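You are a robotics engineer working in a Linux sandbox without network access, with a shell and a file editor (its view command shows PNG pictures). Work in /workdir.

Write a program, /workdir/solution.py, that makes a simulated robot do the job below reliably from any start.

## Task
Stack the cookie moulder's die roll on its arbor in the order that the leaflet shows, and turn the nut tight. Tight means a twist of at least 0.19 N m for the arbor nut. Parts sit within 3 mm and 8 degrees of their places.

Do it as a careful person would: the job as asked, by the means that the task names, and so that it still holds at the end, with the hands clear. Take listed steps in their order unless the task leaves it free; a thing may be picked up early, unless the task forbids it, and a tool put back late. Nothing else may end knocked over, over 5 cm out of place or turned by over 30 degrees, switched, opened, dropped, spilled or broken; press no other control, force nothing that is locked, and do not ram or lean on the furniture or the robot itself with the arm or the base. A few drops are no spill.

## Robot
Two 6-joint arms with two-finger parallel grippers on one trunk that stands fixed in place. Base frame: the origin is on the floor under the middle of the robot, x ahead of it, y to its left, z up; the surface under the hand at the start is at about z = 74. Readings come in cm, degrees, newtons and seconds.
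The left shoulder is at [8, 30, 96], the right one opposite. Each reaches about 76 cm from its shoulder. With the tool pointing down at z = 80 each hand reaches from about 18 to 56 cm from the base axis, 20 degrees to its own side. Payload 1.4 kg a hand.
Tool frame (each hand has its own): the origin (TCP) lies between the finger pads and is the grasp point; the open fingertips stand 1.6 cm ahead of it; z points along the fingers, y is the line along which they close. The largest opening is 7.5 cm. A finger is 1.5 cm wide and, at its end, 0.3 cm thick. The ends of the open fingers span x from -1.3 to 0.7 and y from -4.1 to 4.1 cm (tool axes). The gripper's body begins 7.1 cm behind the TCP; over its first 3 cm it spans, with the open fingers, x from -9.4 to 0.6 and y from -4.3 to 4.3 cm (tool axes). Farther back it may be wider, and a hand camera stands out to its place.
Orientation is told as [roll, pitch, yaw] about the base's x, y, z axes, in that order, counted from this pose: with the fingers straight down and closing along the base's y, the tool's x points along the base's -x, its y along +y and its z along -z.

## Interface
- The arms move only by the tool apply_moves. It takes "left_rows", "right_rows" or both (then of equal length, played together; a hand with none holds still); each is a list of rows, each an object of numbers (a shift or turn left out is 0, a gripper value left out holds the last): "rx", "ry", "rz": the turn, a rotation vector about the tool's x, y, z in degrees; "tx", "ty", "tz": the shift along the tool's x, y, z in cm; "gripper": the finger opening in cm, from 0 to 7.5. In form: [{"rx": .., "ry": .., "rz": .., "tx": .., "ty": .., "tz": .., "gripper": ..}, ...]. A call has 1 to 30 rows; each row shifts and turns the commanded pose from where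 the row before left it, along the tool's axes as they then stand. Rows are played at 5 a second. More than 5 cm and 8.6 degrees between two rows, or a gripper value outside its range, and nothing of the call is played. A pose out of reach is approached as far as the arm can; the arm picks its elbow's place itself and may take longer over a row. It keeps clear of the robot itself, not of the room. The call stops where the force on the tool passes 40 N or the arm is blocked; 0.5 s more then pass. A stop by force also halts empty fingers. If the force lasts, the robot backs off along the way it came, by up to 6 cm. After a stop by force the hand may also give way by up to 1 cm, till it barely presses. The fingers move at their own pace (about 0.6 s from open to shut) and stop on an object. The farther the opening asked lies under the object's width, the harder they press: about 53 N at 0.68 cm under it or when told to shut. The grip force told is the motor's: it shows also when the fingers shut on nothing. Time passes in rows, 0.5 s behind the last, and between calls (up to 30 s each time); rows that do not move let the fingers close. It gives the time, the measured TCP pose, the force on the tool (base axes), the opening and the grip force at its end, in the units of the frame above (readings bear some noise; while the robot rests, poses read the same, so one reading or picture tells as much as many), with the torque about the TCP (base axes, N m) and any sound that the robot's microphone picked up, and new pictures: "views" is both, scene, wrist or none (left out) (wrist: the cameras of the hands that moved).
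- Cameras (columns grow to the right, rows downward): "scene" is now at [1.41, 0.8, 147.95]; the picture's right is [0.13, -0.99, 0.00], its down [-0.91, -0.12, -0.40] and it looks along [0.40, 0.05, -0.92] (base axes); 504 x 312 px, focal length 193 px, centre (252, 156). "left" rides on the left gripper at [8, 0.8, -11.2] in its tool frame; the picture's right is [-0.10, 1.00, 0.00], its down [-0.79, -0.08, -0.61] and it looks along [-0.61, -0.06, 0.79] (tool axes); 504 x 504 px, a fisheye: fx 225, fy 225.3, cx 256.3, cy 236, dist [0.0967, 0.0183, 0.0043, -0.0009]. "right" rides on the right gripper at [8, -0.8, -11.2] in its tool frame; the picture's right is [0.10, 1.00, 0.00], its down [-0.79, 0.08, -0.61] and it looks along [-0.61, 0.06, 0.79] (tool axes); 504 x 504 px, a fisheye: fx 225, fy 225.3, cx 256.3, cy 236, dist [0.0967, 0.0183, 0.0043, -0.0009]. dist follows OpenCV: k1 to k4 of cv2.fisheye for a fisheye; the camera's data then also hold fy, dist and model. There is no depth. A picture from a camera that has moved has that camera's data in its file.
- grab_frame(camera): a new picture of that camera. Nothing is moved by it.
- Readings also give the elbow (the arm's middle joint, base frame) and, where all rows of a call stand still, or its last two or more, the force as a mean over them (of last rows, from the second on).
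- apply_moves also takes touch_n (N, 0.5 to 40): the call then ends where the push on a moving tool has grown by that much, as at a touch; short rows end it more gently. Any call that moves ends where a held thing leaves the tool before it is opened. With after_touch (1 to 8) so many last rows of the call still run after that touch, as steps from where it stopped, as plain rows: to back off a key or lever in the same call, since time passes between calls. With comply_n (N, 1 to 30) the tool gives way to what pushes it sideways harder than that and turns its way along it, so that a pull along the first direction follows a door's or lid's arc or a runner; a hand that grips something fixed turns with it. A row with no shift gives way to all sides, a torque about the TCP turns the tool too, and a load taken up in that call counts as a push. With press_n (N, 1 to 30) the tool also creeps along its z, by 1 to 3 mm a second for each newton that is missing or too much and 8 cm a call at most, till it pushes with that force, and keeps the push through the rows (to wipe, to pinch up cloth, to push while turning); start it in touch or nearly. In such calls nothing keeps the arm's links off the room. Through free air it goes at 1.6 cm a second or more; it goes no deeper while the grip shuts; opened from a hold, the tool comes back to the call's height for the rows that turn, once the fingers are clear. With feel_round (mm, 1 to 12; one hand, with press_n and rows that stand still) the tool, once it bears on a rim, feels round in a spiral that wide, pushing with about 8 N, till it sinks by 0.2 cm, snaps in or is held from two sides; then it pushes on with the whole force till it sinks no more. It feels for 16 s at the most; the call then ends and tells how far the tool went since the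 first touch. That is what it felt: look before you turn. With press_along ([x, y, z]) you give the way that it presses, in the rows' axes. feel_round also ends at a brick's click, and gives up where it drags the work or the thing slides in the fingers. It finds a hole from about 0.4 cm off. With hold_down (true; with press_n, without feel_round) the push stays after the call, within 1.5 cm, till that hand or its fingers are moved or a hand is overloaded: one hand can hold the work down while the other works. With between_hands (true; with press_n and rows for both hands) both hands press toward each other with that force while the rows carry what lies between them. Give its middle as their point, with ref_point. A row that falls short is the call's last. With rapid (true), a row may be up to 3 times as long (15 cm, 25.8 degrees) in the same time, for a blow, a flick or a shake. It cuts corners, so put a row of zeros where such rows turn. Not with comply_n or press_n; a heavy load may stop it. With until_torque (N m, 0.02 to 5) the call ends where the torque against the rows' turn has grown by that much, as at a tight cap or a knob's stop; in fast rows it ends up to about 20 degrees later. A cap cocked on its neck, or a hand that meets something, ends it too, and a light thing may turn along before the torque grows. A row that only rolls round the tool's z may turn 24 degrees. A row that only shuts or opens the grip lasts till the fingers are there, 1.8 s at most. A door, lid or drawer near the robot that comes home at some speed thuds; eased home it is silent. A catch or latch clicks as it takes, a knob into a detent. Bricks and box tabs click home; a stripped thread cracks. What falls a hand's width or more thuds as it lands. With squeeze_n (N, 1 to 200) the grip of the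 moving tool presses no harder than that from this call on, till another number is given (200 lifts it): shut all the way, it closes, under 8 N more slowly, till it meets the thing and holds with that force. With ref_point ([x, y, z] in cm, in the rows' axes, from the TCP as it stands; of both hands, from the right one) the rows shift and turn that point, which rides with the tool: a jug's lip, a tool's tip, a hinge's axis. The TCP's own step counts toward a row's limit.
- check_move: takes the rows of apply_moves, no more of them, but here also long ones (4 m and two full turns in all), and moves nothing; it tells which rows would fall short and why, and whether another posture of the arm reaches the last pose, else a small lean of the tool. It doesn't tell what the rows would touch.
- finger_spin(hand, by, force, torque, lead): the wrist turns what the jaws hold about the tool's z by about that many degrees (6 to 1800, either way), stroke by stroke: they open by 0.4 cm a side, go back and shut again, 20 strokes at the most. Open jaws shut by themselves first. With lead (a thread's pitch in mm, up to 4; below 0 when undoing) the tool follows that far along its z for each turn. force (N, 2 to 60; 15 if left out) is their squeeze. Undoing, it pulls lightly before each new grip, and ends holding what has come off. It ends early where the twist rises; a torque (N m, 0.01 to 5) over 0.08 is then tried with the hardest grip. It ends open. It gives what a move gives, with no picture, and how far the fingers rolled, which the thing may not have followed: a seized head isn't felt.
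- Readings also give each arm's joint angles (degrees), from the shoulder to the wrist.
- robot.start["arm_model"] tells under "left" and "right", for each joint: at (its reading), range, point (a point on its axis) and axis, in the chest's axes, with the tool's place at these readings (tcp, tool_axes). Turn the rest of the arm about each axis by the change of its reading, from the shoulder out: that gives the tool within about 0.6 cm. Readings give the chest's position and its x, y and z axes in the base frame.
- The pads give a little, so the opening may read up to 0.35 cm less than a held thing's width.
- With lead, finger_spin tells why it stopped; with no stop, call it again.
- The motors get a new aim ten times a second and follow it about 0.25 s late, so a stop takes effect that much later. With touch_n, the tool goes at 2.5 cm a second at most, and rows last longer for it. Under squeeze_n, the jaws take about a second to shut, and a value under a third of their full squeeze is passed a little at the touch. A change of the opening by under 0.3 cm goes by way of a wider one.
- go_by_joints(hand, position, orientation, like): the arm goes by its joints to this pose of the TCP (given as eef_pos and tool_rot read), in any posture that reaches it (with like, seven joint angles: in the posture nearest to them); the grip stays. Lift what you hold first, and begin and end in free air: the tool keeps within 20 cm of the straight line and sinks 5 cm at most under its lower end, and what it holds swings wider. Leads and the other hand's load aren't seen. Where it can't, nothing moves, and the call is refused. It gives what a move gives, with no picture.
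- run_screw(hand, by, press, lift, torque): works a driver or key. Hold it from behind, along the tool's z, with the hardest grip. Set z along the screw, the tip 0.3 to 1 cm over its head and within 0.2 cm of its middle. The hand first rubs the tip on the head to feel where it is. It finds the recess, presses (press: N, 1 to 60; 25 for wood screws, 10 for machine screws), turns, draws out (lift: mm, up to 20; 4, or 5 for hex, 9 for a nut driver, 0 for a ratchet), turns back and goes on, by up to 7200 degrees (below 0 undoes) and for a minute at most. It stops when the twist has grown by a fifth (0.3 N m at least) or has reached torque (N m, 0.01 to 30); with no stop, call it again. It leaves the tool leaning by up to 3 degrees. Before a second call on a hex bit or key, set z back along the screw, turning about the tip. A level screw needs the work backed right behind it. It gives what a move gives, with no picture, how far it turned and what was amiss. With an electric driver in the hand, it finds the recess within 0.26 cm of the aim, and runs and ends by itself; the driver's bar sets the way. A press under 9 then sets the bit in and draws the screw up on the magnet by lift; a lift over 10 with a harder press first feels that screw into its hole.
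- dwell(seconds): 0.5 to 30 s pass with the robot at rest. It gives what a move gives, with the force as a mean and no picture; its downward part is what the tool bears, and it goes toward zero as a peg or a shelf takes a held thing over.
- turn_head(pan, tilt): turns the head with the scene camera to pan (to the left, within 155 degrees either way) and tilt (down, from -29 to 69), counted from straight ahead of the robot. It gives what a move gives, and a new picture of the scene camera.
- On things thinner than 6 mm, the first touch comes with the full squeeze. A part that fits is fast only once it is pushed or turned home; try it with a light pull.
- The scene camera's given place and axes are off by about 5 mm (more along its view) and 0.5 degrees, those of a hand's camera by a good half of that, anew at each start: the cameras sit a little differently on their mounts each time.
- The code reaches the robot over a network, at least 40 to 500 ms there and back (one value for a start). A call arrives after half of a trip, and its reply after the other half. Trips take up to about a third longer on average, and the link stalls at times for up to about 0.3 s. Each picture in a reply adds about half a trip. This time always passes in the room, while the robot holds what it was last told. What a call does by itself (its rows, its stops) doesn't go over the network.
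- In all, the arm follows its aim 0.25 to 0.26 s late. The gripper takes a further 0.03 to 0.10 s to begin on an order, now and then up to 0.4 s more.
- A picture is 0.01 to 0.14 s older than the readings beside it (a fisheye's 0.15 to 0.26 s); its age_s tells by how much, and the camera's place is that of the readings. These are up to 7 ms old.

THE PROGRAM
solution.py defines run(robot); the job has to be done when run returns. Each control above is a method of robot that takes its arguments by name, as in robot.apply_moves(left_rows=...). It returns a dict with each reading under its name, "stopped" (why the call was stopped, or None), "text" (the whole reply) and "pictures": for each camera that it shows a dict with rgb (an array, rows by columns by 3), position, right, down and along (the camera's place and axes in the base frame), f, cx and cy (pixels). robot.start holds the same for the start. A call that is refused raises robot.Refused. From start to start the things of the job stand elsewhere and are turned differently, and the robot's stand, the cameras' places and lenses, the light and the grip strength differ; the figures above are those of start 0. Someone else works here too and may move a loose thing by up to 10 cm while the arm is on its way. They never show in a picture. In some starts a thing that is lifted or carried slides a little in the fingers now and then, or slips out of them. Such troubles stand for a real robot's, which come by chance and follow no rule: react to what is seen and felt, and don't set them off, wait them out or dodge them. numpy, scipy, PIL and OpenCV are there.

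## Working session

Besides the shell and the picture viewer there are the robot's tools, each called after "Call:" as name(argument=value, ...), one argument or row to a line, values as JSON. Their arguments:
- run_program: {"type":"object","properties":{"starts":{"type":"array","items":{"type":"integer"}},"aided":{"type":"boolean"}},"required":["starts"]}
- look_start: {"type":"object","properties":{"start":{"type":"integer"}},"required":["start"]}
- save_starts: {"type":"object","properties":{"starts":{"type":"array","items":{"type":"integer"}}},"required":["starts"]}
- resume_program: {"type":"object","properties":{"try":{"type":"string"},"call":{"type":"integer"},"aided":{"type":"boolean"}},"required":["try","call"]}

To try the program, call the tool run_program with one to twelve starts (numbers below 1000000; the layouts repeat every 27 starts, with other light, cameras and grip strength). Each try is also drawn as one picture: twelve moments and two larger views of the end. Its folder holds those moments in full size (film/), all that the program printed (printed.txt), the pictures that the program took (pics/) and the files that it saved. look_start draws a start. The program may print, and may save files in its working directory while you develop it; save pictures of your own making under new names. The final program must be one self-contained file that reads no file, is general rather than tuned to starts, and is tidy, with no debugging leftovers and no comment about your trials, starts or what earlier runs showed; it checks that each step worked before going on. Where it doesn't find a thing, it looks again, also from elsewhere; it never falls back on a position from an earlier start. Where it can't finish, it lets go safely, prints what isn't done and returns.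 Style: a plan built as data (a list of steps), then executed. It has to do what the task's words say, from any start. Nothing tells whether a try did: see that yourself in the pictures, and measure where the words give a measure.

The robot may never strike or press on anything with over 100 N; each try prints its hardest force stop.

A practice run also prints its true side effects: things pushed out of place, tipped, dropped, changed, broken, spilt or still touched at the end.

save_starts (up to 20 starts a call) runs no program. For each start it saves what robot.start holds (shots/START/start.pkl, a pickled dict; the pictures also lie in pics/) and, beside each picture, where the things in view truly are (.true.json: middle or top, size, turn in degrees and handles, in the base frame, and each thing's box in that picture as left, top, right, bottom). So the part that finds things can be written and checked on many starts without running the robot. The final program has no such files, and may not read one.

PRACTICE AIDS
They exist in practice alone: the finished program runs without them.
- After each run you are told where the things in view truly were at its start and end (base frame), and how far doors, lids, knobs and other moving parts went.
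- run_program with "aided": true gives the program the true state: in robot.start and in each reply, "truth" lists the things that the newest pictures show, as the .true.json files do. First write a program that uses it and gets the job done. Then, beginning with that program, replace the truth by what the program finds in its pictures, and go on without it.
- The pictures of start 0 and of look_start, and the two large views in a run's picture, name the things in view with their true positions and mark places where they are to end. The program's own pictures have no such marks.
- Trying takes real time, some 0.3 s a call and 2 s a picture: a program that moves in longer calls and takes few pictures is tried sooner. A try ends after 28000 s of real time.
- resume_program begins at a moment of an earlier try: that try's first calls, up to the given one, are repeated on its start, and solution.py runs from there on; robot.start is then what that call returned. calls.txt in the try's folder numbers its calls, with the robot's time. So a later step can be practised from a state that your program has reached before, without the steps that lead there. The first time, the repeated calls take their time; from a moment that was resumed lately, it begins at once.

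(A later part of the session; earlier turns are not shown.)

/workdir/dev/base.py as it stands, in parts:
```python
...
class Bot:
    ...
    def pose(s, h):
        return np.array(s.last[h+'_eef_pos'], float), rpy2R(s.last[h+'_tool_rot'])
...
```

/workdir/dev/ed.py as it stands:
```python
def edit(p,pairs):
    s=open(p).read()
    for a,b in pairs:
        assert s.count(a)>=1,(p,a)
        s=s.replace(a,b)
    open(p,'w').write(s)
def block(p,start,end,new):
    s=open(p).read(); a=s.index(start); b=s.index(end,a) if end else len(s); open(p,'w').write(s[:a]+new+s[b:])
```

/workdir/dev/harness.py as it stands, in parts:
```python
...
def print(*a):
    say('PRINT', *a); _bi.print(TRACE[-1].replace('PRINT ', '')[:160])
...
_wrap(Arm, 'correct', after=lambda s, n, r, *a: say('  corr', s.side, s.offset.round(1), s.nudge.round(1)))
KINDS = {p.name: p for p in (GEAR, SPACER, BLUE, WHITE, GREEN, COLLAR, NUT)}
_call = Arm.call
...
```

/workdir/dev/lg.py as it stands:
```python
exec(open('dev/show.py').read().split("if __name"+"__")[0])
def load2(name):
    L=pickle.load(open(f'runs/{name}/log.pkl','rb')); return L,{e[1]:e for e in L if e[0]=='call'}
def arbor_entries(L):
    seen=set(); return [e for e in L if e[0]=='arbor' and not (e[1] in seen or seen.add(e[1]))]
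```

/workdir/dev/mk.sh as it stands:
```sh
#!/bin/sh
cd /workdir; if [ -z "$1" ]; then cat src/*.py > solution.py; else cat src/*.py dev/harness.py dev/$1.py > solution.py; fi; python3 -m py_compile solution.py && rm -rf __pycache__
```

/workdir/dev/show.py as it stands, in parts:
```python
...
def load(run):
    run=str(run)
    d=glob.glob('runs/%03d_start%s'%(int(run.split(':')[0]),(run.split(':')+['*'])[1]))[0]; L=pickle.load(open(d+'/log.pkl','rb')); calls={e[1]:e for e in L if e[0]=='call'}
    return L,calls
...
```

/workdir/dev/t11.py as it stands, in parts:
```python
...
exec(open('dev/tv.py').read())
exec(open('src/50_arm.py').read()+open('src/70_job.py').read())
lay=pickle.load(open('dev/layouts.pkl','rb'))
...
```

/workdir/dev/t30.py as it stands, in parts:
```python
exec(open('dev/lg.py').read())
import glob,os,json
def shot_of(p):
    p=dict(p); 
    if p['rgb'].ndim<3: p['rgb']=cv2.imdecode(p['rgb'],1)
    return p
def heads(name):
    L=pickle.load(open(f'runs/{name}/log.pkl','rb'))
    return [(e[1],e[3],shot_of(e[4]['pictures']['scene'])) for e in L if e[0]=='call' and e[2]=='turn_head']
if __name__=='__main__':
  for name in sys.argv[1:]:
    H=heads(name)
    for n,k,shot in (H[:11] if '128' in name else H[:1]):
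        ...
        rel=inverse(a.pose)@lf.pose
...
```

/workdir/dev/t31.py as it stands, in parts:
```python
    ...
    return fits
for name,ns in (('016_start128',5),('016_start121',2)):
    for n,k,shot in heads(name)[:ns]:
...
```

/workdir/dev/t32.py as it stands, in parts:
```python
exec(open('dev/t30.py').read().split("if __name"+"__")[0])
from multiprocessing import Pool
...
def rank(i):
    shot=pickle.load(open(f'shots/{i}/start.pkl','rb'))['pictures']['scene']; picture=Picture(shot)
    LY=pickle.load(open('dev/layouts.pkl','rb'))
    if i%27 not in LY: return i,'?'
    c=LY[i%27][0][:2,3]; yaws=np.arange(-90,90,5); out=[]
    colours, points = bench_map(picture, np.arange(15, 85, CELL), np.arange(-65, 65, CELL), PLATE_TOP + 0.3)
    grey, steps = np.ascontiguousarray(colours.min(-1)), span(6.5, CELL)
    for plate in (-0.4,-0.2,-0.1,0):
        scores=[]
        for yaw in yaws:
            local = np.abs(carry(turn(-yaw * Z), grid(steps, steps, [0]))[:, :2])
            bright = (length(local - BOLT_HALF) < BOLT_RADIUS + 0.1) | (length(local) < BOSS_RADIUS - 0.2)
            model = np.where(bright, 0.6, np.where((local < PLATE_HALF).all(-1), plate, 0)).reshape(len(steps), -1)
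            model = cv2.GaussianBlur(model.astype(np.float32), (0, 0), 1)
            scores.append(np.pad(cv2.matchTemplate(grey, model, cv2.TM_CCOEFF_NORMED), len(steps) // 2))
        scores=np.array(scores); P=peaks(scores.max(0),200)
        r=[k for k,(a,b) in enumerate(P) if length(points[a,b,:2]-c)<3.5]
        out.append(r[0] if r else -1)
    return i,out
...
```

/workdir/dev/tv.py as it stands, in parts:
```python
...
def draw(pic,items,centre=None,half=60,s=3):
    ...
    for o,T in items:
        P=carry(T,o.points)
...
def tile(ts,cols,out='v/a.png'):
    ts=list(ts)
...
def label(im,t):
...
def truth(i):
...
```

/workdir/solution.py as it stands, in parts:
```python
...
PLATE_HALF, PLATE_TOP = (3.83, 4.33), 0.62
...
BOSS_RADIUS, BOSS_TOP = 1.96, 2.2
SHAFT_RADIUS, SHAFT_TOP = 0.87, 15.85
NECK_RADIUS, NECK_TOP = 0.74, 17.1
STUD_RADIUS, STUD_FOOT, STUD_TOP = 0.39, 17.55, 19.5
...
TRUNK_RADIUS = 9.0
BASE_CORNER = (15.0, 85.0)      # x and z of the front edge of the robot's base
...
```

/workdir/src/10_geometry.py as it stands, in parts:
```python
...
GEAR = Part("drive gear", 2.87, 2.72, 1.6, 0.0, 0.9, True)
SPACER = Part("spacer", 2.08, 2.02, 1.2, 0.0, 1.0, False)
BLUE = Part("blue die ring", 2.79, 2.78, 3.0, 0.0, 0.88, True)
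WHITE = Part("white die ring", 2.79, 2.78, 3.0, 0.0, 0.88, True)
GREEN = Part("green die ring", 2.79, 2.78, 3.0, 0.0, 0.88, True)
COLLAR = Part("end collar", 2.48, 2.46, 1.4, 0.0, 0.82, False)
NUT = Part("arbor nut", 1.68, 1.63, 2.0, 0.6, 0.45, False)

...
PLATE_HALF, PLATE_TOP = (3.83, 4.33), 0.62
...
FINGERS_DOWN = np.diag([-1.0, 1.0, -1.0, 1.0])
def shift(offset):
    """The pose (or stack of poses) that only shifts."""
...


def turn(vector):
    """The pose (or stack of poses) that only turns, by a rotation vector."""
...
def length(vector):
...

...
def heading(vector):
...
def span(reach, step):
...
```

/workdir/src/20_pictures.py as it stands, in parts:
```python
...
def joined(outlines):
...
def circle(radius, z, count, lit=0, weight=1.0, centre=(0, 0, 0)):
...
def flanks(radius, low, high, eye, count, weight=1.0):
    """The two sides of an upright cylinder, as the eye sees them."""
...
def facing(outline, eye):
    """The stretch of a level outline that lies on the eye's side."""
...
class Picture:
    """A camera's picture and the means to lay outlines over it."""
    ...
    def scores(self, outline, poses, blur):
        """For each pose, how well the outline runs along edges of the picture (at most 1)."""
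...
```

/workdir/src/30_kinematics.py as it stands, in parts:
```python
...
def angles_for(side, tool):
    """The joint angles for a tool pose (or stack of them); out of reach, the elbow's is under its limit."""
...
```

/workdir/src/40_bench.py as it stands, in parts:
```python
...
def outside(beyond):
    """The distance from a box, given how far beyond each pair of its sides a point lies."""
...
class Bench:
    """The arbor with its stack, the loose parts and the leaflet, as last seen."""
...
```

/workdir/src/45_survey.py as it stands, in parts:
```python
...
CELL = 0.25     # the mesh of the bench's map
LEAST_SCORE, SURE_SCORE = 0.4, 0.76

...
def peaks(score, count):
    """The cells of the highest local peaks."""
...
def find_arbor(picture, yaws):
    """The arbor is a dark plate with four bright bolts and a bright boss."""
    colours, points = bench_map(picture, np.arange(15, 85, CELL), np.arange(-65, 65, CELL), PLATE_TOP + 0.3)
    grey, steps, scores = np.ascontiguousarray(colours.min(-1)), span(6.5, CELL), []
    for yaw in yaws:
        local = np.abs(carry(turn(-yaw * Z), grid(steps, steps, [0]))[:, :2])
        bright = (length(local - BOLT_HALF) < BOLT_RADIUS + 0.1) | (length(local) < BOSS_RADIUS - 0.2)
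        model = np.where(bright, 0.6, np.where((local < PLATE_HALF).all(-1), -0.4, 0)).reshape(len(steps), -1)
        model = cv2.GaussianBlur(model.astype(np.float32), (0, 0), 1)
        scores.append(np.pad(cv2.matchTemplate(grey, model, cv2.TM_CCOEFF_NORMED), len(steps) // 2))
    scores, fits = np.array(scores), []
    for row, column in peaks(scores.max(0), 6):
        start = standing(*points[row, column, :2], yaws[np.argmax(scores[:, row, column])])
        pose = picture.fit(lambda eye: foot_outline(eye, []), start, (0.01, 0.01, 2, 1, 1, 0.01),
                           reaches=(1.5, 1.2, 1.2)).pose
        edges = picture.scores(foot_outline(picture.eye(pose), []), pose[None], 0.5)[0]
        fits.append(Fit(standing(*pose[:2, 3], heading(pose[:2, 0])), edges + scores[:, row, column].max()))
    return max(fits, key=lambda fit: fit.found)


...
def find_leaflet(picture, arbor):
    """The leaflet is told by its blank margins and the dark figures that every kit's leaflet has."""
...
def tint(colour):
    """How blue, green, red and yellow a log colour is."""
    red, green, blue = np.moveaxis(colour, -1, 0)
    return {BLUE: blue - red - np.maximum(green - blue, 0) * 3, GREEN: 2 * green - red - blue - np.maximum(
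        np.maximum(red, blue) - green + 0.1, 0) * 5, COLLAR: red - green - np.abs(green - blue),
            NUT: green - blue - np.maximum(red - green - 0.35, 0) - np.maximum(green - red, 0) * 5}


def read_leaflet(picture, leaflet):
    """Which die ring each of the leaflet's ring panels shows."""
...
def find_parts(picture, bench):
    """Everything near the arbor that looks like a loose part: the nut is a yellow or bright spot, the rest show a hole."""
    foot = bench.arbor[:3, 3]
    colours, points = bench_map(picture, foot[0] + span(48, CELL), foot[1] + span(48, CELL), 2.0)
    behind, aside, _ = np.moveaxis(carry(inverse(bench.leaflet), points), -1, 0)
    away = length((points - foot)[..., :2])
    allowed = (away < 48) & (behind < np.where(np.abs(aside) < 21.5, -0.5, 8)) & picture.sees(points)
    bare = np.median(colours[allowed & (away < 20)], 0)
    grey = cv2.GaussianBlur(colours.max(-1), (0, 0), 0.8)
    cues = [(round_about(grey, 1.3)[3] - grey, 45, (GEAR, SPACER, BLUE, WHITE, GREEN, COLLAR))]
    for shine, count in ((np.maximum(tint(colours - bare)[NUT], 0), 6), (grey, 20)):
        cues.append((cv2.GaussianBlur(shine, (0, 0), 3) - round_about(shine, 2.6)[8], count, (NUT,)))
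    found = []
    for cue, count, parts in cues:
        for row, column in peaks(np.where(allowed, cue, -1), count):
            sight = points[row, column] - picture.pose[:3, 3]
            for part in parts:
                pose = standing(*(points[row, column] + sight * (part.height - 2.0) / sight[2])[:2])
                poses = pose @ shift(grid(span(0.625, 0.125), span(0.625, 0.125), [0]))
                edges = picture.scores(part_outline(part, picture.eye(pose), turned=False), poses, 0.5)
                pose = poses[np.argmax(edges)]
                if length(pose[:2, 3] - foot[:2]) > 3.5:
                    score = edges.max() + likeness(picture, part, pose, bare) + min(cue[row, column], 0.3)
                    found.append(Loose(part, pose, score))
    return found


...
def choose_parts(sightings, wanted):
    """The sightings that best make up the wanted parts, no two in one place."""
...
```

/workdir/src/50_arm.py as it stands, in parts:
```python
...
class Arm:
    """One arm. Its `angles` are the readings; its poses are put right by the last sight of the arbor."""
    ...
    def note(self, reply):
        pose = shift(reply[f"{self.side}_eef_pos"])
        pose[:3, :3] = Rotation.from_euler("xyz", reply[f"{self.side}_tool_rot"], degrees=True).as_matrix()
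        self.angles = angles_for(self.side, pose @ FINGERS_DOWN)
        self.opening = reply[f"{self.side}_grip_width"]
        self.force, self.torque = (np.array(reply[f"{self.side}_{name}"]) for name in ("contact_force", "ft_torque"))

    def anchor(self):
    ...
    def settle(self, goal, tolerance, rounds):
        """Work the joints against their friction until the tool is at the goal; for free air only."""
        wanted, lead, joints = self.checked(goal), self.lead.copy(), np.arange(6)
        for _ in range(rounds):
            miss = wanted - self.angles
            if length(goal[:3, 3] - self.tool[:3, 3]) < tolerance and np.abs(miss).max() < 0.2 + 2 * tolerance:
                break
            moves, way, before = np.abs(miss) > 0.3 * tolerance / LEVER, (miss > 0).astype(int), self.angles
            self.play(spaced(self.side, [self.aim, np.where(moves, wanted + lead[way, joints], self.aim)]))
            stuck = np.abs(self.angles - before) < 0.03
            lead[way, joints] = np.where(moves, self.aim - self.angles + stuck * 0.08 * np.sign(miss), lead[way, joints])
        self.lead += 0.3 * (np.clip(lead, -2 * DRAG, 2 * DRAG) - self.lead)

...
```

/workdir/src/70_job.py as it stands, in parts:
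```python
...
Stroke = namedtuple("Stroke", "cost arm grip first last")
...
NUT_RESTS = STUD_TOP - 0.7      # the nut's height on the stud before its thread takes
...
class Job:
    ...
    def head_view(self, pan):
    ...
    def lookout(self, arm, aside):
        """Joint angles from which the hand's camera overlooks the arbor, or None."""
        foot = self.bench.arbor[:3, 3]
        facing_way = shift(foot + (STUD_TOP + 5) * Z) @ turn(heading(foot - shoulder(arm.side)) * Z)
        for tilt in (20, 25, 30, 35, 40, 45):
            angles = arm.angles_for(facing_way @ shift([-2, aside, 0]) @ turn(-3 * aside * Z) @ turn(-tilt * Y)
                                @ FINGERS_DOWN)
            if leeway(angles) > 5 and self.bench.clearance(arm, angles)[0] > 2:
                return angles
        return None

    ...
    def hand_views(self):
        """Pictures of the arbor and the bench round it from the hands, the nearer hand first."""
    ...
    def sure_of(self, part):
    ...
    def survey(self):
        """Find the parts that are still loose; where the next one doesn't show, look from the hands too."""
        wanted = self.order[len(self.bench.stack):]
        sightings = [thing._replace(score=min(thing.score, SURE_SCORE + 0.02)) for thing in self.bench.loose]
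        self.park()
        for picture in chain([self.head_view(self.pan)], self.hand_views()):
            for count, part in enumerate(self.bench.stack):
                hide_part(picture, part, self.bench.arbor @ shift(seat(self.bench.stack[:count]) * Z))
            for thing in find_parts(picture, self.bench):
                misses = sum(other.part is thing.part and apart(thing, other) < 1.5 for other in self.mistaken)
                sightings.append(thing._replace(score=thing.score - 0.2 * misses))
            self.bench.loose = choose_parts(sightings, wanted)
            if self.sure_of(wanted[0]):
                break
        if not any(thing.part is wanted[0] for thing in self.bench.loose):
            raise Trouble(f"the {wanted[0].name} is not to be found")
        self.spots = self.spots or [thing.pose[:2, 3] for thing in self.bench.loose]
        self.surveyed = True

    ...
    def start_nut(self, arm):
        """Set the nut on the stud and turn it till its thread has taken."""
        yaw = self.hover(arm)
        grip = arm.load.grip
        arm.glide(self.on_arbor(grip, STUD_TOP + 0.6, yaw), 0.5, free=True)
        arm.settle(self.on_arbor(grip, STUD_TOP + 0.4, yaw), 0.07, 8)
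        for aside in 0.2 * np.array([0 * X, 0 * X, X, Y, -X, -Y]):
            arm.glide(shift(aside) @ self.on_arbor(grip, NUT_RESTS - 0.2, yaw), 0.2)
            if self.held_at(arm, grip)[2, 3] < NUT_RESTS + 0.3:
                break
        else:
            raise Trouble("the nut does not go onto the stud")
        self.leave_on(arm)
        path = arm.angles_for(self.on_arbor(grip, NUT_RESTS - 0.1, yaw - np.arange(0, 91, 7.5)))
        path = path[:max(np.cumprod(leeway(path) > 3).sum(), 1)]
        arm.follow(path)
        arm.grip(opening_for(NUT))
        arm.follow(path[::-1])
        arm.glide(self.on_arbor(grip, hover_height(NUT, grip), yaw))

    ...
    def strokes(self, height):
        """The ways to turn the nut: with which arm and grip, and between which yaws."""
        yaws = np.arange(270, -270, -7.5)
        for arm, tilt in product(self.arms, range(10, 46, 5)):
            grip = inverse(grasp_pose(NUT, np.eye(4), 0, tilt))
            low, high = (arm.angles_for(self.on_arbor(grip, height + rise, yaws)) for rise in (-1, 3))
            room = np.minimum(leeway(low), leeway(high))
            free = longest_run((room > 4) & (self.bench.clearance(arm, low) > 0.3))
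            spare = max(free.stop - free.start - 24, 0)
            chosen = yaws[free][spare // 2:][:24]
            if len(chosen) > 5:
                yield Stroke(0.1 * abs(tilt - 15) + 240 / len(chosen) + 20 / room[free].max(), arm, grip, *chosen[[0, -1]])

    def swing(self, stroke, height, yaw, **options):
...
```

```bash
cd /workdir; python3 - <<'EOF'
exec(open('dev/ed.py').read())
edit('src/45_survey.py',[("(local < PLATE_HALF).all(-1), -0.4, 0)","(local < PLATE_HALF).all(-1), -0.3, 0)"),("peaks(scores.max(0), 6)","peaks(scores.max(0), 100)")])
EOF
cat > dev/t33.py <<'EOF'
exec(open('dev/t30.py').read().split("if __name"+"__")[0])
from multiprocessing import Pool
ALL=[GEAR,SPACER,SPACER,SPACER,BLUE,WHITE,GREEN,COLLAR,NUT]
LY=pickle.load(open('dev/layouts.pkl','rb'))
def one(job):
    i,shot=job
    p=Picture(shot); t0=time.time(); a=find_arbor(p,np.arange(-90,90,5)); lf=find_leaflet(p,a.pose); a=find_arbor(p,heading(lf.pose[:2,0])+span(4,2)); b=Bench(a.pose,lf.pose); t1=time.time()-t0
    rings=read_leaflet(p,lf.pose)
    off=length(a.pose[:2,3]-LY[i%27][0][:2,3]) if i%27 in LY else -1
    s='%d(%d) a %.2f off %.1f leaf %.2f %s'%(i,i%27,a.found,off,lf.found,rings and ''.join(v.name[0] for v in rings.values()))
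    flag=a.found<0.8 or off>3 or lf.found<0.5 or not rings
    if os.path.exists(f'shots/{i}'):
        ch=choose_parts(find_parts(p,b),ALL); tr=[t for t in truth(i) if t['name'] in PARTS]
        good=lambda c:any(t['name']==c.part.name and length(c.pose[:2,3]-t['centre'][:2])<2.2 for t in tr)
        bad=[(c.part.name[:6],c.pose[:2,3].round().tolist(),round(float(c.score),2)) for c in ch if not good(c)]
        weak=[(c.part.name[:6],round(float(c.score),2)) for c in ch if good(c) and c.score<SURE_SCORE]
        if bad or weak or len(ch)<9: flag=True; s+=f' n {len(ch)} BAD {bad} weak {weak}'
    return flag,s,t1,rings and ''.join(v.name[0] for v in rings.values())
if __name__=='__main__':
    cv2.setNumThreads(1)
    jobs=[(int(d),pickle.load(open(f'shots/{d}/start.pkl','rb'))['pictures']['scene']) for d in sorted(os.listdir('shots'),key=int)]
    jobs+=[(int(n.split('start')[1]),h[2]) for n in ('016_start128','016_start121') for h in heads(n)[:4]]
    with Pool(2) as p: R=p.map(one,jobs)
    for f,s,t,r in R:
        if f: print(s)
    print(len(R),max(r[2] for r in R),{r[3] for r in R})
EOF
time python3 dev/t33.py
```

```text
0(0) a 0.49 off 44.2 leaf 0.20 None n 9 BAD [('spacer', [46.0, 37.0], 0.96), ('spacer', [45.0, 22.0], 0.93), ('arbor ', [39.0, 36.0], 0.78)] weak [('blue d', 0.73), ('green ', 0.72)]
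3(3) a 1.08 off 0.1 leaf 0.57 bwg n 9 BAD [] weak [('spacer', 0.74)]
6(6) a 1.02 off 0.2 leaf 0.58 bwg n 9 BAD [] weak [('arbor ', 0.74)]
8(8) a 1.03 off 0.0 leaf 0.58 bwg n 9 BAD [] weak [('spacer', 0.75), ('spacer', 0.74)]
9(9) a 0.98 off 0.1 leaf 0.58 bwg n 9 BAD [] weak [('spacer', 0.72)]
12(12) a 1.06 off 0.0 leaf 0.57 bwg n 9 BAD [] weak [('spacer', 0.71)]
13(13) a 0.88 off -1.0 leaf 0.58 bwg n 9 BAD [] weak [('blue d', 0.66)]
14(14) a 0.97 off 0.0 leaf 0.58 bwg n 9 BAD [] weak [('spacer', 0.72), ('arbor ', 0.46)]
15(15) a 1.06 off 0.0 leaf 0.58 bwg n 9 BAD [] weak [('spacer', 0.74)]
16(16) a 1.08 off 0.0 leaf 0.58 bwg n 9 BAD [] weak [('spacer', 0.73)]
17(17) a 1.12 off 0.0 leaf 0.57 bwg n 9 BAD [('blue d', [46.0, 40.0], 0.5)] weak []
19(19) a 0.96 off 0.0 leaf 0.57 bwg n 9 BAD [] weak [('spacer', 0.74)]
20(20) a 0.83 off 0.1 leaf 0.28 None n 9 BAD [('arbor ', [44.0, -55.0], 0.76)] weak [('spacer', 0.75), ('spacer', 0.69)]
22(22) a 1.09 off 0.0 leaf 0.57 bwg n 9 BAD [] weak [('spacer', 0.7)]
23(23) a 1.01 off 0.0 leaf 0.58 bwg n 9 BAD [] weak [('spacer', 0.73)]
24(24) a 0.52 off 0.4 leaf 0.24 None n 7 BAD [('spacer', [55.0, -49.0], 0.67)] weak [('arbor ', 0.62)]
26(26) a 1.12 off 0.0 leaf 0.59 bwg n 8 BAD [] weak []
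27(0) a 0.89 off 0.9 leaf 0.55 bwg n 9 BAD [] weak [('arbor ', 0.66)]
28(1) a 1.04 off 0.8 leaf 0.58 bwg n 9 BAD [] weak [('spacer', 0.72)]
54(0) a 0.97 off 1.6 leaf 0.56 bwg n 9 BAD [] weak [('arbor ', 0.7)]
1003(4) a 1.01 off 1.2 leaf 0.57 bwg n 9 BAD [] weak [('spacer', 0.71)]
1007(8) a 1.03 off 1.5 leaf 0.59 bwg n 9 BAD [] weak [('spacer', 0.76)]
1008(9) a 1.04 off 0.6 leaf 0.58 bwg n 9 BAD [] weak [('arbor ', 0.7), ('spacer', 0.72)]
1010(11) a 0.80 off 0.9 leaf 0.59 bwg n 9 BAD [] weak [('spacer', 0.75), ('spacer', 0.73)]
1011(12) a 1.10 off 0.4 leaf 0.57 bwg n 9 BAD [] weak [('spacer', 0.76), ('spacer', 0.7)]
1012(13) a 1.00 off -1.0 leaf 0.58 bwg n 9 BAD [('blue d', [36.0, 52.0], 0.46)] weak []
1015(16) a 1.08 off 0.3 leaf 0.59 bwg n 9 BAD [] weak [('spacer', 0.72)]
1016(17) a 0.95 off 1.0 leaf 0.58 bwg n 9 BAD [] weak [('blue d', 0.73)]
1017(18) a 1.03 off 0.5 leaf 0.57 bwg n 9 BAD [] weak [('spacer', 0.72)]
1018(19) a 0.97 off 1.8 leaf 0.58 bwg n 9 BAD [] weak [('spacer', 0.72)]
1019(20) a 0.77 off 2.5 leaf 0.27 None n 9 BAD [] weak [('spacer', 0.75)]
1022(23) a 1.06 off 0.6 leaf 0.58 bwg n 9 BAD [] weak [('spacer', 0.72)]
1023(24) a 0.97 off 1.4 leaf 0.21 None
1025(26) a 1.02 off 0.5 leaf 0.58 bwg n 8 BAD [] weak []
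1026(0) a 0.86 off 1.3 leaf 0.56 bwg n 9 BAD [] weak [('spacer', 0.76), ('arbor ', 0.61)]
1027(1) a 0.90 off 0.7 leaf 0.57 bwg n 9 BAD [] weak [('spacer', 0.75)]
1028(2) a 0.97 off 0.8 leaf 0.58 bwg n 9 BAD [] weak [('spacer', 0.75)]
1030(4) a 0.87 off 0.9 leaf 0.56 bwg n 9 BAD [] weak [('spacer', 0.7)]
1031(5) a 1.00 off 0.8 leaf 0.58 bwg n 9 BAD [] weak [('spacer', 0.75)]
1032(6) a 0.93 off 0.9 leaf 0.59 bwg n 9 BAD [('arbor ', [51.0, 37.0], 0.58), ('spacer', [47.0, 14.0], 0.77)] weak []
1033(7) a 0.92 off 0.5 leaf 0.58 bwg n 9 BAD [] weak [('spacer', 0.75), ('spacer', 0.73)]
1034(8) a 0.93 off 2.0 leaf 0.58 bwg n 9 BAD [] weak [('spacer', 0.74), ('spacer', 0.74)]
1035(9) a 1.04 off 1.1 leaf 0.58 bwg n 9 BAD [] weak [('spacer', 0.73)]
1037(11) a 0.88 off 1.9 leaf 0.58 bwg n 9 BAD [] weak [('spacer', 0.73)]
1038(12) a 1.08 off 0.8 leaf 0.57 bwg n 9 BAD [] weak [('spacer', 0.74)]
1039(13) a 1.03 off -1.0 leaf 0.57 bwg n 9 BAD [] weak [('blue d', 0.75)]
128(20) a 0.92 off 2.4 leaf 0.57 None
121(13) a 0.49 off -1.0 leaf 0.21 None
78 1.1279525756835938 {None, 'bwg'}
real	1m15.471s
user	2m17.650s
sys	0m0.932s
```

```bash
cd /workdir; cat > dev/t34.py <<'EOF'
exec(open('dev/t30.py').read().split("if __name"+"__")[0])
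ALL=[GEAR,SPACER,SPACER,SPACER,BLUE,WHITE,GREEN,COLLAR,NUT]; tiles=[]
for i in map(int,sys.argv[1:]):
    p=Picture(pickle.load(open(f'shots/{i}/start.pkl','rb'))['pictures']['scene']); a=find_arbor(p,np.arange(-90,90,5)); lf=find_leaflet(p,a.pose); a=find_arbor(p,heading(lf.pose[:2,0])+span(4,2)); b=Bench(a.pose,lf.pose)
    S=find_parts(p,b)
    for t in truth(i):
        if t['name'] in ('spacer','arbor nut'):
            near=sorted([s for s in S if length(s.pose[:2,3]-t['centre'][:2])<2.5],key=lambda s:-s.score)[:3]
            print(i,t['name'],t['centre'][:2],[(s.part.name[:7],round(float(s.score),2)) for s in near])
    tiles.append(label(draw(p,[],a.pose[:3,3],70,5),str(i)))
tile(tiles,2)
EOF
python3 dev/t34.py 1032 14
```

```text
1032 spacer [52.5, -17.6] [('spacer', 0.75), ('drive g', 0.44), ('white d', -0.03)]
1032 spacer [40.5, -12.8] [('spacer', 0.76), ('drive g', 0.43), ('white d', 0.03)]
1032 spacer [59.6, 2.8] [('spacer', 0.85), ('drive g', 0.13), ('end col', 0.09)]
1032 arbor nut [45.5, 13.9] [('spacer', 0.77), ('arbor n', 0.56), ('drive g', 0.11)]
14 spacer [46.5, -10.0] [('spacer', 0.72), ('spacer', 0.5), ('drive g', 0.39)]
14 spacer [33.4, -9.9] [('spacer', 0.76), ('drive g', 0.39), ('white d', 0.08)]
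14 spacer [33.0, -0.1] [('spacer', 1.06), ('white d', 0.37), ('end col', 0.06)]
14 arbor nut [38.7, 23.7] [('arbor n', 0.46)]
```

View /workdir/v/a.png

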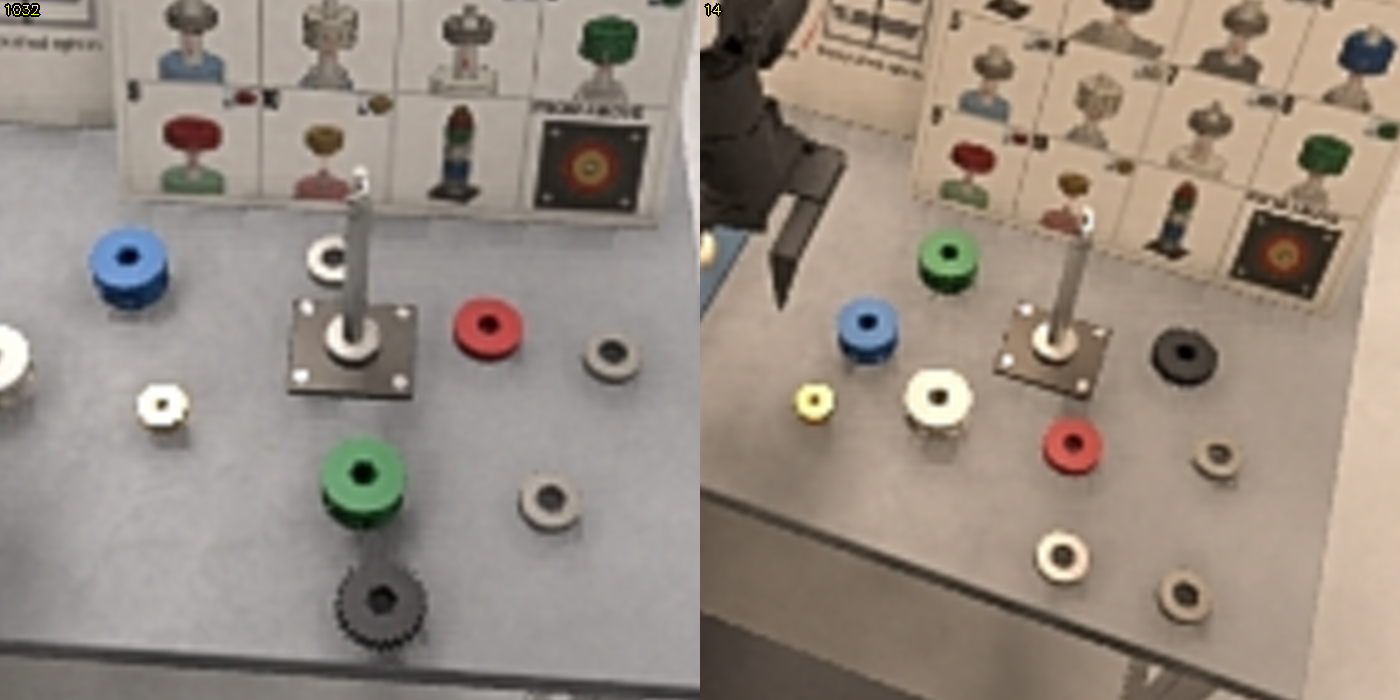

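```bash
cd /workdir; python3 - <<'EOF'
exec(open('dev/ed.py').read())
edit('src/45_survey.py',[("LEAST_SCORE, SURE_SCORE = 0.4, 0.76","LEAST_SCORE, FAIR_SCORE, SURE_SCORE = 0.4, 0.65, 0.76"),
 ('''"""Everything near the arbor that looks like a loose part: the nut is a yellow or bright spot, the rest show a hole."""''',
  '''"""What looks like a loose part near the arbor: the nut is a yellow or bright spot, the rest show a hole."""'''),
 ('''    return {BLUE: blue - red - np.maximum(green - blue, 0) * 3, GREEN: 2 * green - red - blue - np.maximum(
        np.maximum(red, blue) - green + 0.1, 0) * 5, COLLAR: red - green - np.abs(green - blue),
''','''    return {BLUE: blue - red - np.maximum(green - blue, 0) * 3,
            GREEN: 2 * green - red - blue - np.maximum(np.maximum(red, blue) - green + 0.1, 0) * 5,
            COLLAR: red - green - np.abs(green - blue),
''')])
edit('src/70_job.py',[
 ('''        """Find the parts that are still loose; where the next one doesn't show, look from the hands too."""''',
  '''        """Find the parts that are still loose; where the head's view leaves doubt, look from the hands too."""'''),
 ("        for picture in chain([self.head_view(self.pan)], self.hand_views()):","        for views, picture in enumerate(chain([self.head_view(self.pan)], self.hand_views()), 1):"),
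 ('''            if self.sure_of(wanted[0]):
                break
''','''            all_seen = sum(thing.score > FAIR_SCORE for thing in self.bench.loose) == len(wanted)
            if self.sure_of(wanted[0]) and (all_seen or views > 2):
                break
'''),
 ('''            angles = arm.angles_for(facing_way @ shift([-2, aside, 0]) @ turn(-3 * aside * Z) @ turn(-tilt * Y)
                                @ FINGERS_DOWN)
''','''            tool = facing_way @ shift([-2, aside, 0]) @ turn(-3 * aside * Z) @ turn(-tilt * Y) @ FINGERS_DOWN
            angles = arm.angles_for(tool)
'''),
 ("< NUT_RESTS + 0.3:","< NUT_RESTS + 0.35:"),
 ('''                yield Stroke(0.1 * abs(tilt - 15) + 240 / len(chosen) + 20 / room[free].max(), arm, grip, *chosen[[0, -1]])
''','''                cost = 0.1 * abs(tilt - 15) + 240 / len(chosen) + 20 / room[free].max()
                yield Stroke(cost, arm, grip, chosen[0], chosen[-1])
'''),
])
EOF
awk 'length>120{print FILENAME": "FNR": "$0}' src/*.py; python3 -m pyflakes --version; grep -n -E 'PRINT|SET DOWN|RECOVER|NOTE' runs/016_start*/trace.txt | grep -v start128 | cut -c10-190
```

```text
src/20_pictures.py: 82:     cylinders = [(BOSS_RADIUS, PLATE_TOP, BOSS_TOP), (SHAFT_RADIUS, BOSS_TOP, STUD_FOOT), (STUD_RADIUS, STUD_FOOT, STUD_TOP)]
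src/20_pictures.py: 109:     bare = joined([circle(STUD_RADIUS - 0.02, STUD_TOP, 14, 0, 1.2), flanks(STUD_RADIUS + 0.02, STUD_FOOT, STUD_TOP, eye, 6),
src/20_pictures.py: 110:                    facing(circle(STUD_RADIUS + 0.1, STUD_FOOT, 16), eye), facing(circle(NECK_RADIUS, NECK_TOP, 20), eye),
src/20_pictures.py: 111:                    flanks(NECK_RADIUS, SHAFT_TOP, NECK_TOP, eye, 3), facing(circle(SHAFT_RADIUS, SHAFT_TOP, 16, 0, 0.6), eye),
src/40_bench.py: 66:                 centres[..., 2] - floor, outside(centres[..., ::2] - BASE_CORNER), length(centres[..., :2]) - TRUNK_RADIUS]
src/50_arm.py: 132:             lead[way, joints] = np.where(moves, self.aim - self.angles + stuck * 0.08 * np.sign(miss), lead[way, joints])
start109/trace.txt:333:#308 676s NOTE stopped in row 15 (left hand): the torque grew by the amount asked; the commanded pose is now the measured one ['stopped in row 15 (left hand):
start109/trace.txt:347:#326 705s PRINT The die roll is stacked and its nut is tight.
start112/trace.txt:23:#20 42s SET DOWN
start112/trace.txt:369:#332 710s NOTE stopped in row 14 (right hand): the torque grew by the amount asked; the commanded pose is now the measured one ['stopped in row 14 (right hand
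start112/trace.txt:383:#350 737s PRINT The die roll is stacked and its nut is tight.
start119/trace.txt:338:#313 650s NOTE stopped in row 7 (right hand): the torque grew by the amount asked; the commanded pose is now the measured one ['stopped in row 7 (right hand):
start119/trace.txt:352:#331 677s PRINT The die roll is stacked and its nut is tight.
start121/trace.txt:107:#93 159s PRINT put on the part of panel 5: the spacer is not where it was
start121/trace.txt:108:#93 159s RECOVER {'keep_hold': True}
start121/trace.txt:316:#284 593s NOTE stopped in row 13 (left hand): the torque grew by the amount asked; the commanded pose is now the measured one ['stopped in row 13 (left hand):
start121/trace.txt:330:#302 619s PRINT The die roll is stacked and its nut is tight.
start125/trace.txt:317:#282 541s NOTE stopped in row 9 (left hand): the torque grew by the amount asked; the commanded pose is now the measured one ['stopped in row 9 (left hand): t
start125/trace.txt:331:#300 567s PRINT The die roll is stacked and its nut is tight.
start129/trace.txt:23:#21 47s SET DOWN
start129/trace.txt:70:#60 137s PRINT put on the part of panel 3: the spacer is not where it was
start129/trace.txt:71:#60 137s RECOVER {'keep_hold': True}
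start129/trace.txt:353:#323 745s NOTE stopped in row 13 (left hand): the torque grew by the amount asked; the commanded pose is now the measured one ['stopped in row 13 (left hand):
start129/trace.txt:367:#341 774s PRINT The die roll is stacked and its nut is tight.
start134/trace.txt:198:#176 274s NOTE stopped in row 7 (left hand): the held thing left the tool; the commanded pose is now the measured one ['stopped in row 7 (left hand): the held
start134/trace.txt:199:#176 274s PRINT put on the part of panel 8: the left arm was stopped: stopped in row 7 (left hand): the held thing left the tool; the commanded pose is now th
start134/trace.txt:200:#176 274s RECOVER {'keep_hold': True}
start134/trace.txt:322:#293 584s NOTE stopped in row 10 (left hand): the torque grew by the amount asked; the commanded pose is now the measured one ['stopped in row 10 (left hand):
start134/trace.txt:330:#309 606s NOTE stopped in row 3 (left hand): the torque grew by the amount asked; the commanded pose is now the measured one ['stopped in row 3 (left hand): t
start134/trace.txt:335:#318 620s NOTE stopped in row 3 (left hand): the torque grew by the amount asked; the commanded pose is now the measured one ['stopped in row 3 (left hand): t
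start134/trace.txt:349:#336 646s PRINT The die roll is stacked and its nut is tight.
python3.13: No module named pyflakes
```

```bash
cd /workdir; python3 - <<'EOF'
exec(open('dev/ed.py').read())
edit('src/20_pictures.py',[
('''    cylinders = [(BOSS_RADIUS, PLATE_TOP, BOSS_TOP), (SHAFT_RADIUS, BOSS_TOP, STUD_FOOT), (STUD_RADIUS, STUD_FOOT, STUD_TOP)]
''','''    cylinders = [(BOSS_RADIUS, PLATE_TOP, BOSS_TOP), (SHAFT_RADIUS, BOSS_TOP, STUD_FOOT),
                 (STUD_RADIUS, STUD_FOOT, STUD_TOP)]
'''),
('''    bare = joined([circle(STUD_RADIUS - 0.02, STUD_TOP, 14, 0, 1.2), flanks(STUD_RADIUS + 0.02, STUD_FOOT, STUD_TOP, eye, 6),
                   facing(circle(STUD_RADIUS + 0.1, STUD_FOOT, 16), eye), facing(circle(NECK_RADIUS, NECK_TOP, 20), eye),
                   flanks(NECK_RADIUS, SHAFT_TOP, NECK_TOP, eye, 3), facing(circle(SHAFT_RADIUS, SHAFT_TOP, 16, 0, 0.6), eye),
''','''    bare = joined([circle(STUD_RADIUS - 0.02, STUD_TOP, 14, 0, 1.2),
                   flanks(STUD_RADIUS + 0.02, STUD_FOOT, STUD_TOP, eye, 6),
                   facing(circle(STUD_RADIUS + 0.1, STUD_FOOT, 16), eye),
                   facing(circle(NECK_RADIUS, NECK_TOP, 20), eye),
                   flanks(NECK_RADIUS, SHAFT_TOP, NECK_TOP, eye, 3),
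                   facing(circle(SHAFT_RADIUS, SHAFT_TOP, 16, 0, 0.6), eye),
''')])
edit('src/40_bench.py',[('''                centres[..., 2] - floor, outside(centres[..., ::2] - BASE_CORNER), length(centres[..., :2]) - TRUNK_RADIUS]
''','''                centres[..., 2] - floor,
                outside(centres[..., ::2] - BASE_CORNER),
                length(centres[..., :2]) - TRUNK_RADIUS]
''')])
edit('src/50_arm.py',[('''            stuck = np.abs(self.angles - before) < 0.03
            lead[way, joints] = np.where(moves, self.aim - self.angles + stuck * 0.08 * np.sign(miss), lead[way, joints])
''','''            prod = (np.abs(self.angles - before) < 0.03) * 0.08 * np.sign(miss)
            lead[way, joints] = np.where(moves, self.aim - self.angles + prod, lead[way, joints])
''')])
EOF
dev/mk.sh; python3 - <<'EOF'
import ast,re,collections
s=open('/workdir/solution.py').read(); t=ast.parse(s)
words=collections.Counter(re.findall(r'[A-Za-z_]\w*',s))
names=set()
for n in ast.walk(t):
    if isinstance(n,(ast.FunctionDef,ast.ClassDef)): names.add(n.name)
    elif isinstance(n,ast.Name) and isinstance(n.ctx,ast.Store): names.add(n.id)
    elif isinstance(n,ast.Attribute) and isinstance(n.ctx,ast.Store): names.add(n.attr)
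    elif isinstance(n,ast.alias): names.add(n.asname or n.name)
    elif isinstance(n,ast.arg): names.add(n.arg)
print([n for n in names if words[n]<2])
loads={n.attr for n in ast.walk(t) if isinstance(n,ast.Attribute) and isinstance(n.ctx,ast.Load)}
print({n.attr for n in ast.walk(t) if isinstance(n,ast.Attribute) and isinstance(n.ctx,ast.Store)}-loads)
EOF
sed -n '190,215p' runs/016_start134/trace.txt | cut -c1-170; sed -n '/TWIST/p' runs/016_start134/trace.txt; cat runs/016_start134/printed.txt | tail -5
```

```text
['force', 'run']
{'force'}
#167 259s   grip 7.50 7.49 0.00 F [-0.5 -0.5 -1.5]
#168 264s   sweep left 3 [52.7 35.9 82.6] err [ 0.36 -0.31  0.2 ] F [ 0.9 -0.8  1.7] w 7.49
#169 264s   fit green die ring 0.89 d [ 0.13  0.22 -0.41] [  0.6   0.4 -15.6]
#170 266s   glide 1 [55.  36.8 78.3] err [0.4  0.02 0.26] [-0.  -0.8  0.1] F [-5.  -1.3  1.1] w 7.49
#171 267s   fit green die ring 0.91 d [-0.03 -0.08  0.07] [-0.1  0.2 -2.3]
#172 269s   glide 1 [56.4 36.9 76.4] err [ 0.23 -0.08  0.24] [-0.  -0.7 -0.1] F [-4.2 -0.2  1.2] w 7.49
#174 270s   settle 2 [56.4 36.9 76.3] err [ 0.12 -0.09  0.12] [-0.  -0.  -0.2] F [-0.3 -0.3  0.7] w 7.49
#175 272s   grip 0.00 5.49 35.00 F [-1.6 -0.6  1.5]
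#176 274s NOTE stopped in row 7 (left hand): the held thing left the tool; the commanded pose is now the measured one ['stopped in row 7 (left hand): the held thing left 
#176 274s PRINT put on the part of panel 8: the left arm was stopped: stopped in row 7 (left hand): the held thing left the tool; the commanded pose is now the measured o
#176 274s RECOVER {'keep_hold': True}
#178 276s   grip 4.86 4.84 0.10 F [-0.6 -0.4 -0.2]
#178 276s STEP 10 put on the part of panel 8
#179 282s   sweep left 2 [ 27.8  44.6 103.8] err [ 0.11 -0.12 -0.04] F [3.6 1.6 2.7] w 4.84
#180 283s SURVEY end c 0.94 [41.8  9.6] green 0.86 [55.6 37. ] arbor 0.85 [40.1 -7.1]
#180 283s PICK green die ring [55.57 36.97] left cost 5.25 az 33.01 tilt 35 7.50
#181 286s   grip 7.50 7.51 0.10 F [2.2 0.8 1.2]
#182 290s   sweep left 2 [51.8 34.5 82.4] err [0.   0.03 0.01] F [-3.5  1.2  0.9] w 7.51
#183 291s   fit green die ring 0.95 d [-0.08 -0.08 -0.36] [  0.7   0.5 -29.5]
#184 293s   glide 1 [53.8 35.8 78.3] err [-0.29 -0.16 -0.19] [-0.   0.3 -0.3] F [-3.1 -1.4  2.4] w 7.51
#185 294s   fit green die ring 0.95 d [-0.04  0.19  0.05] [-0.4  0.3 -0.8]
#186 296s   glide 1 [55.  36.8 76.4] err [-0.12 -0.19 -0.12] [-0.   0.  -0.1] F [-4.  -1.7  0.3] w 7.51
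#188 297s   settle 2 [55.  36.8 76.3] err [0.15 0.04 0.02] [ 0.1 -0.  -0.3] F [ 0.2 -0.4  0.9] w 7.51
#189 299s   grip 0.00 5.53 34.60 F [-3.6 -0.1  0.7]
#190 301s   glide 1 [52.7 35.3 81.9] err [-0.21 -0.04 -0.57] [-0.2  0.8 -0.1] F [ 4.1  0.7 -1.6] w 5.53
#191 306s   sweep left 3 [52.3 11.4 98.3] err [-0.16  0.07 -0.85] F [ 5.7 -1.6  0.2] w 5.53
#300 592s TWIST 0.36
#307 600s TWIST 0.29
#316 615s TWIST 0.30
#325 629s TWIST 0.45
#332 637s TWIST 0.52
#176 274s put on the part of panel 8: the left arm was stopped: stopped in row 7 (left hand): the held thing left the tool; the commanded pose is now the measur
#336 646s The die roll is stacked and its nut is tight.
```

```bash
cd /workdir; python3 - <<'EOF'
exec(open('dev/ed.py').read())
edit('src/50_arm.py',[('''        self.opening = reply[f"{self.side}_grip_width"]
        self.force, self.torque = (np.array(reply[f"{self.side}_{name}"]) for name in ("contact_force", "ft_torque"))
''','''        self.opening, self.torque = reply[f"{self.side}_grip_width"], reply[f"{self.side}_ft_torque"]
''')])
edit('dev/harness.py',[("KINDS = {","""_note = Arm.note
def note(self, reply):
    _note(self, reply); self.force = np.array(reply[self.side + '_contact_force']); self.torque = np.array(self.torque)
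Arm.note = note
KINDS = {""")])
EOF
dev/mk.sh x0; python3 -c "import solution"; ls runs/016_start134 runs/016_start134/film; ls -t v | head; ls notes* NOTES* 2>/dev/null
```

```text
runs/016_start134:
calls.txt
film
film.png
log.pkl
pics
printed.txt
solution.py
trace.txt

runs/016_start134/film:
00_0s.png
01_16s.png
02_57s.png
03_84s.png
04_118s.png
05_149s.png
06_208s.png
07_259s.png
08_349s.png
09_436s.png
10_584s.png
11_646s.png
a.png
b.png
top1.png
top0.png
sheet2.png
sheet1.png
sheet0.png
```

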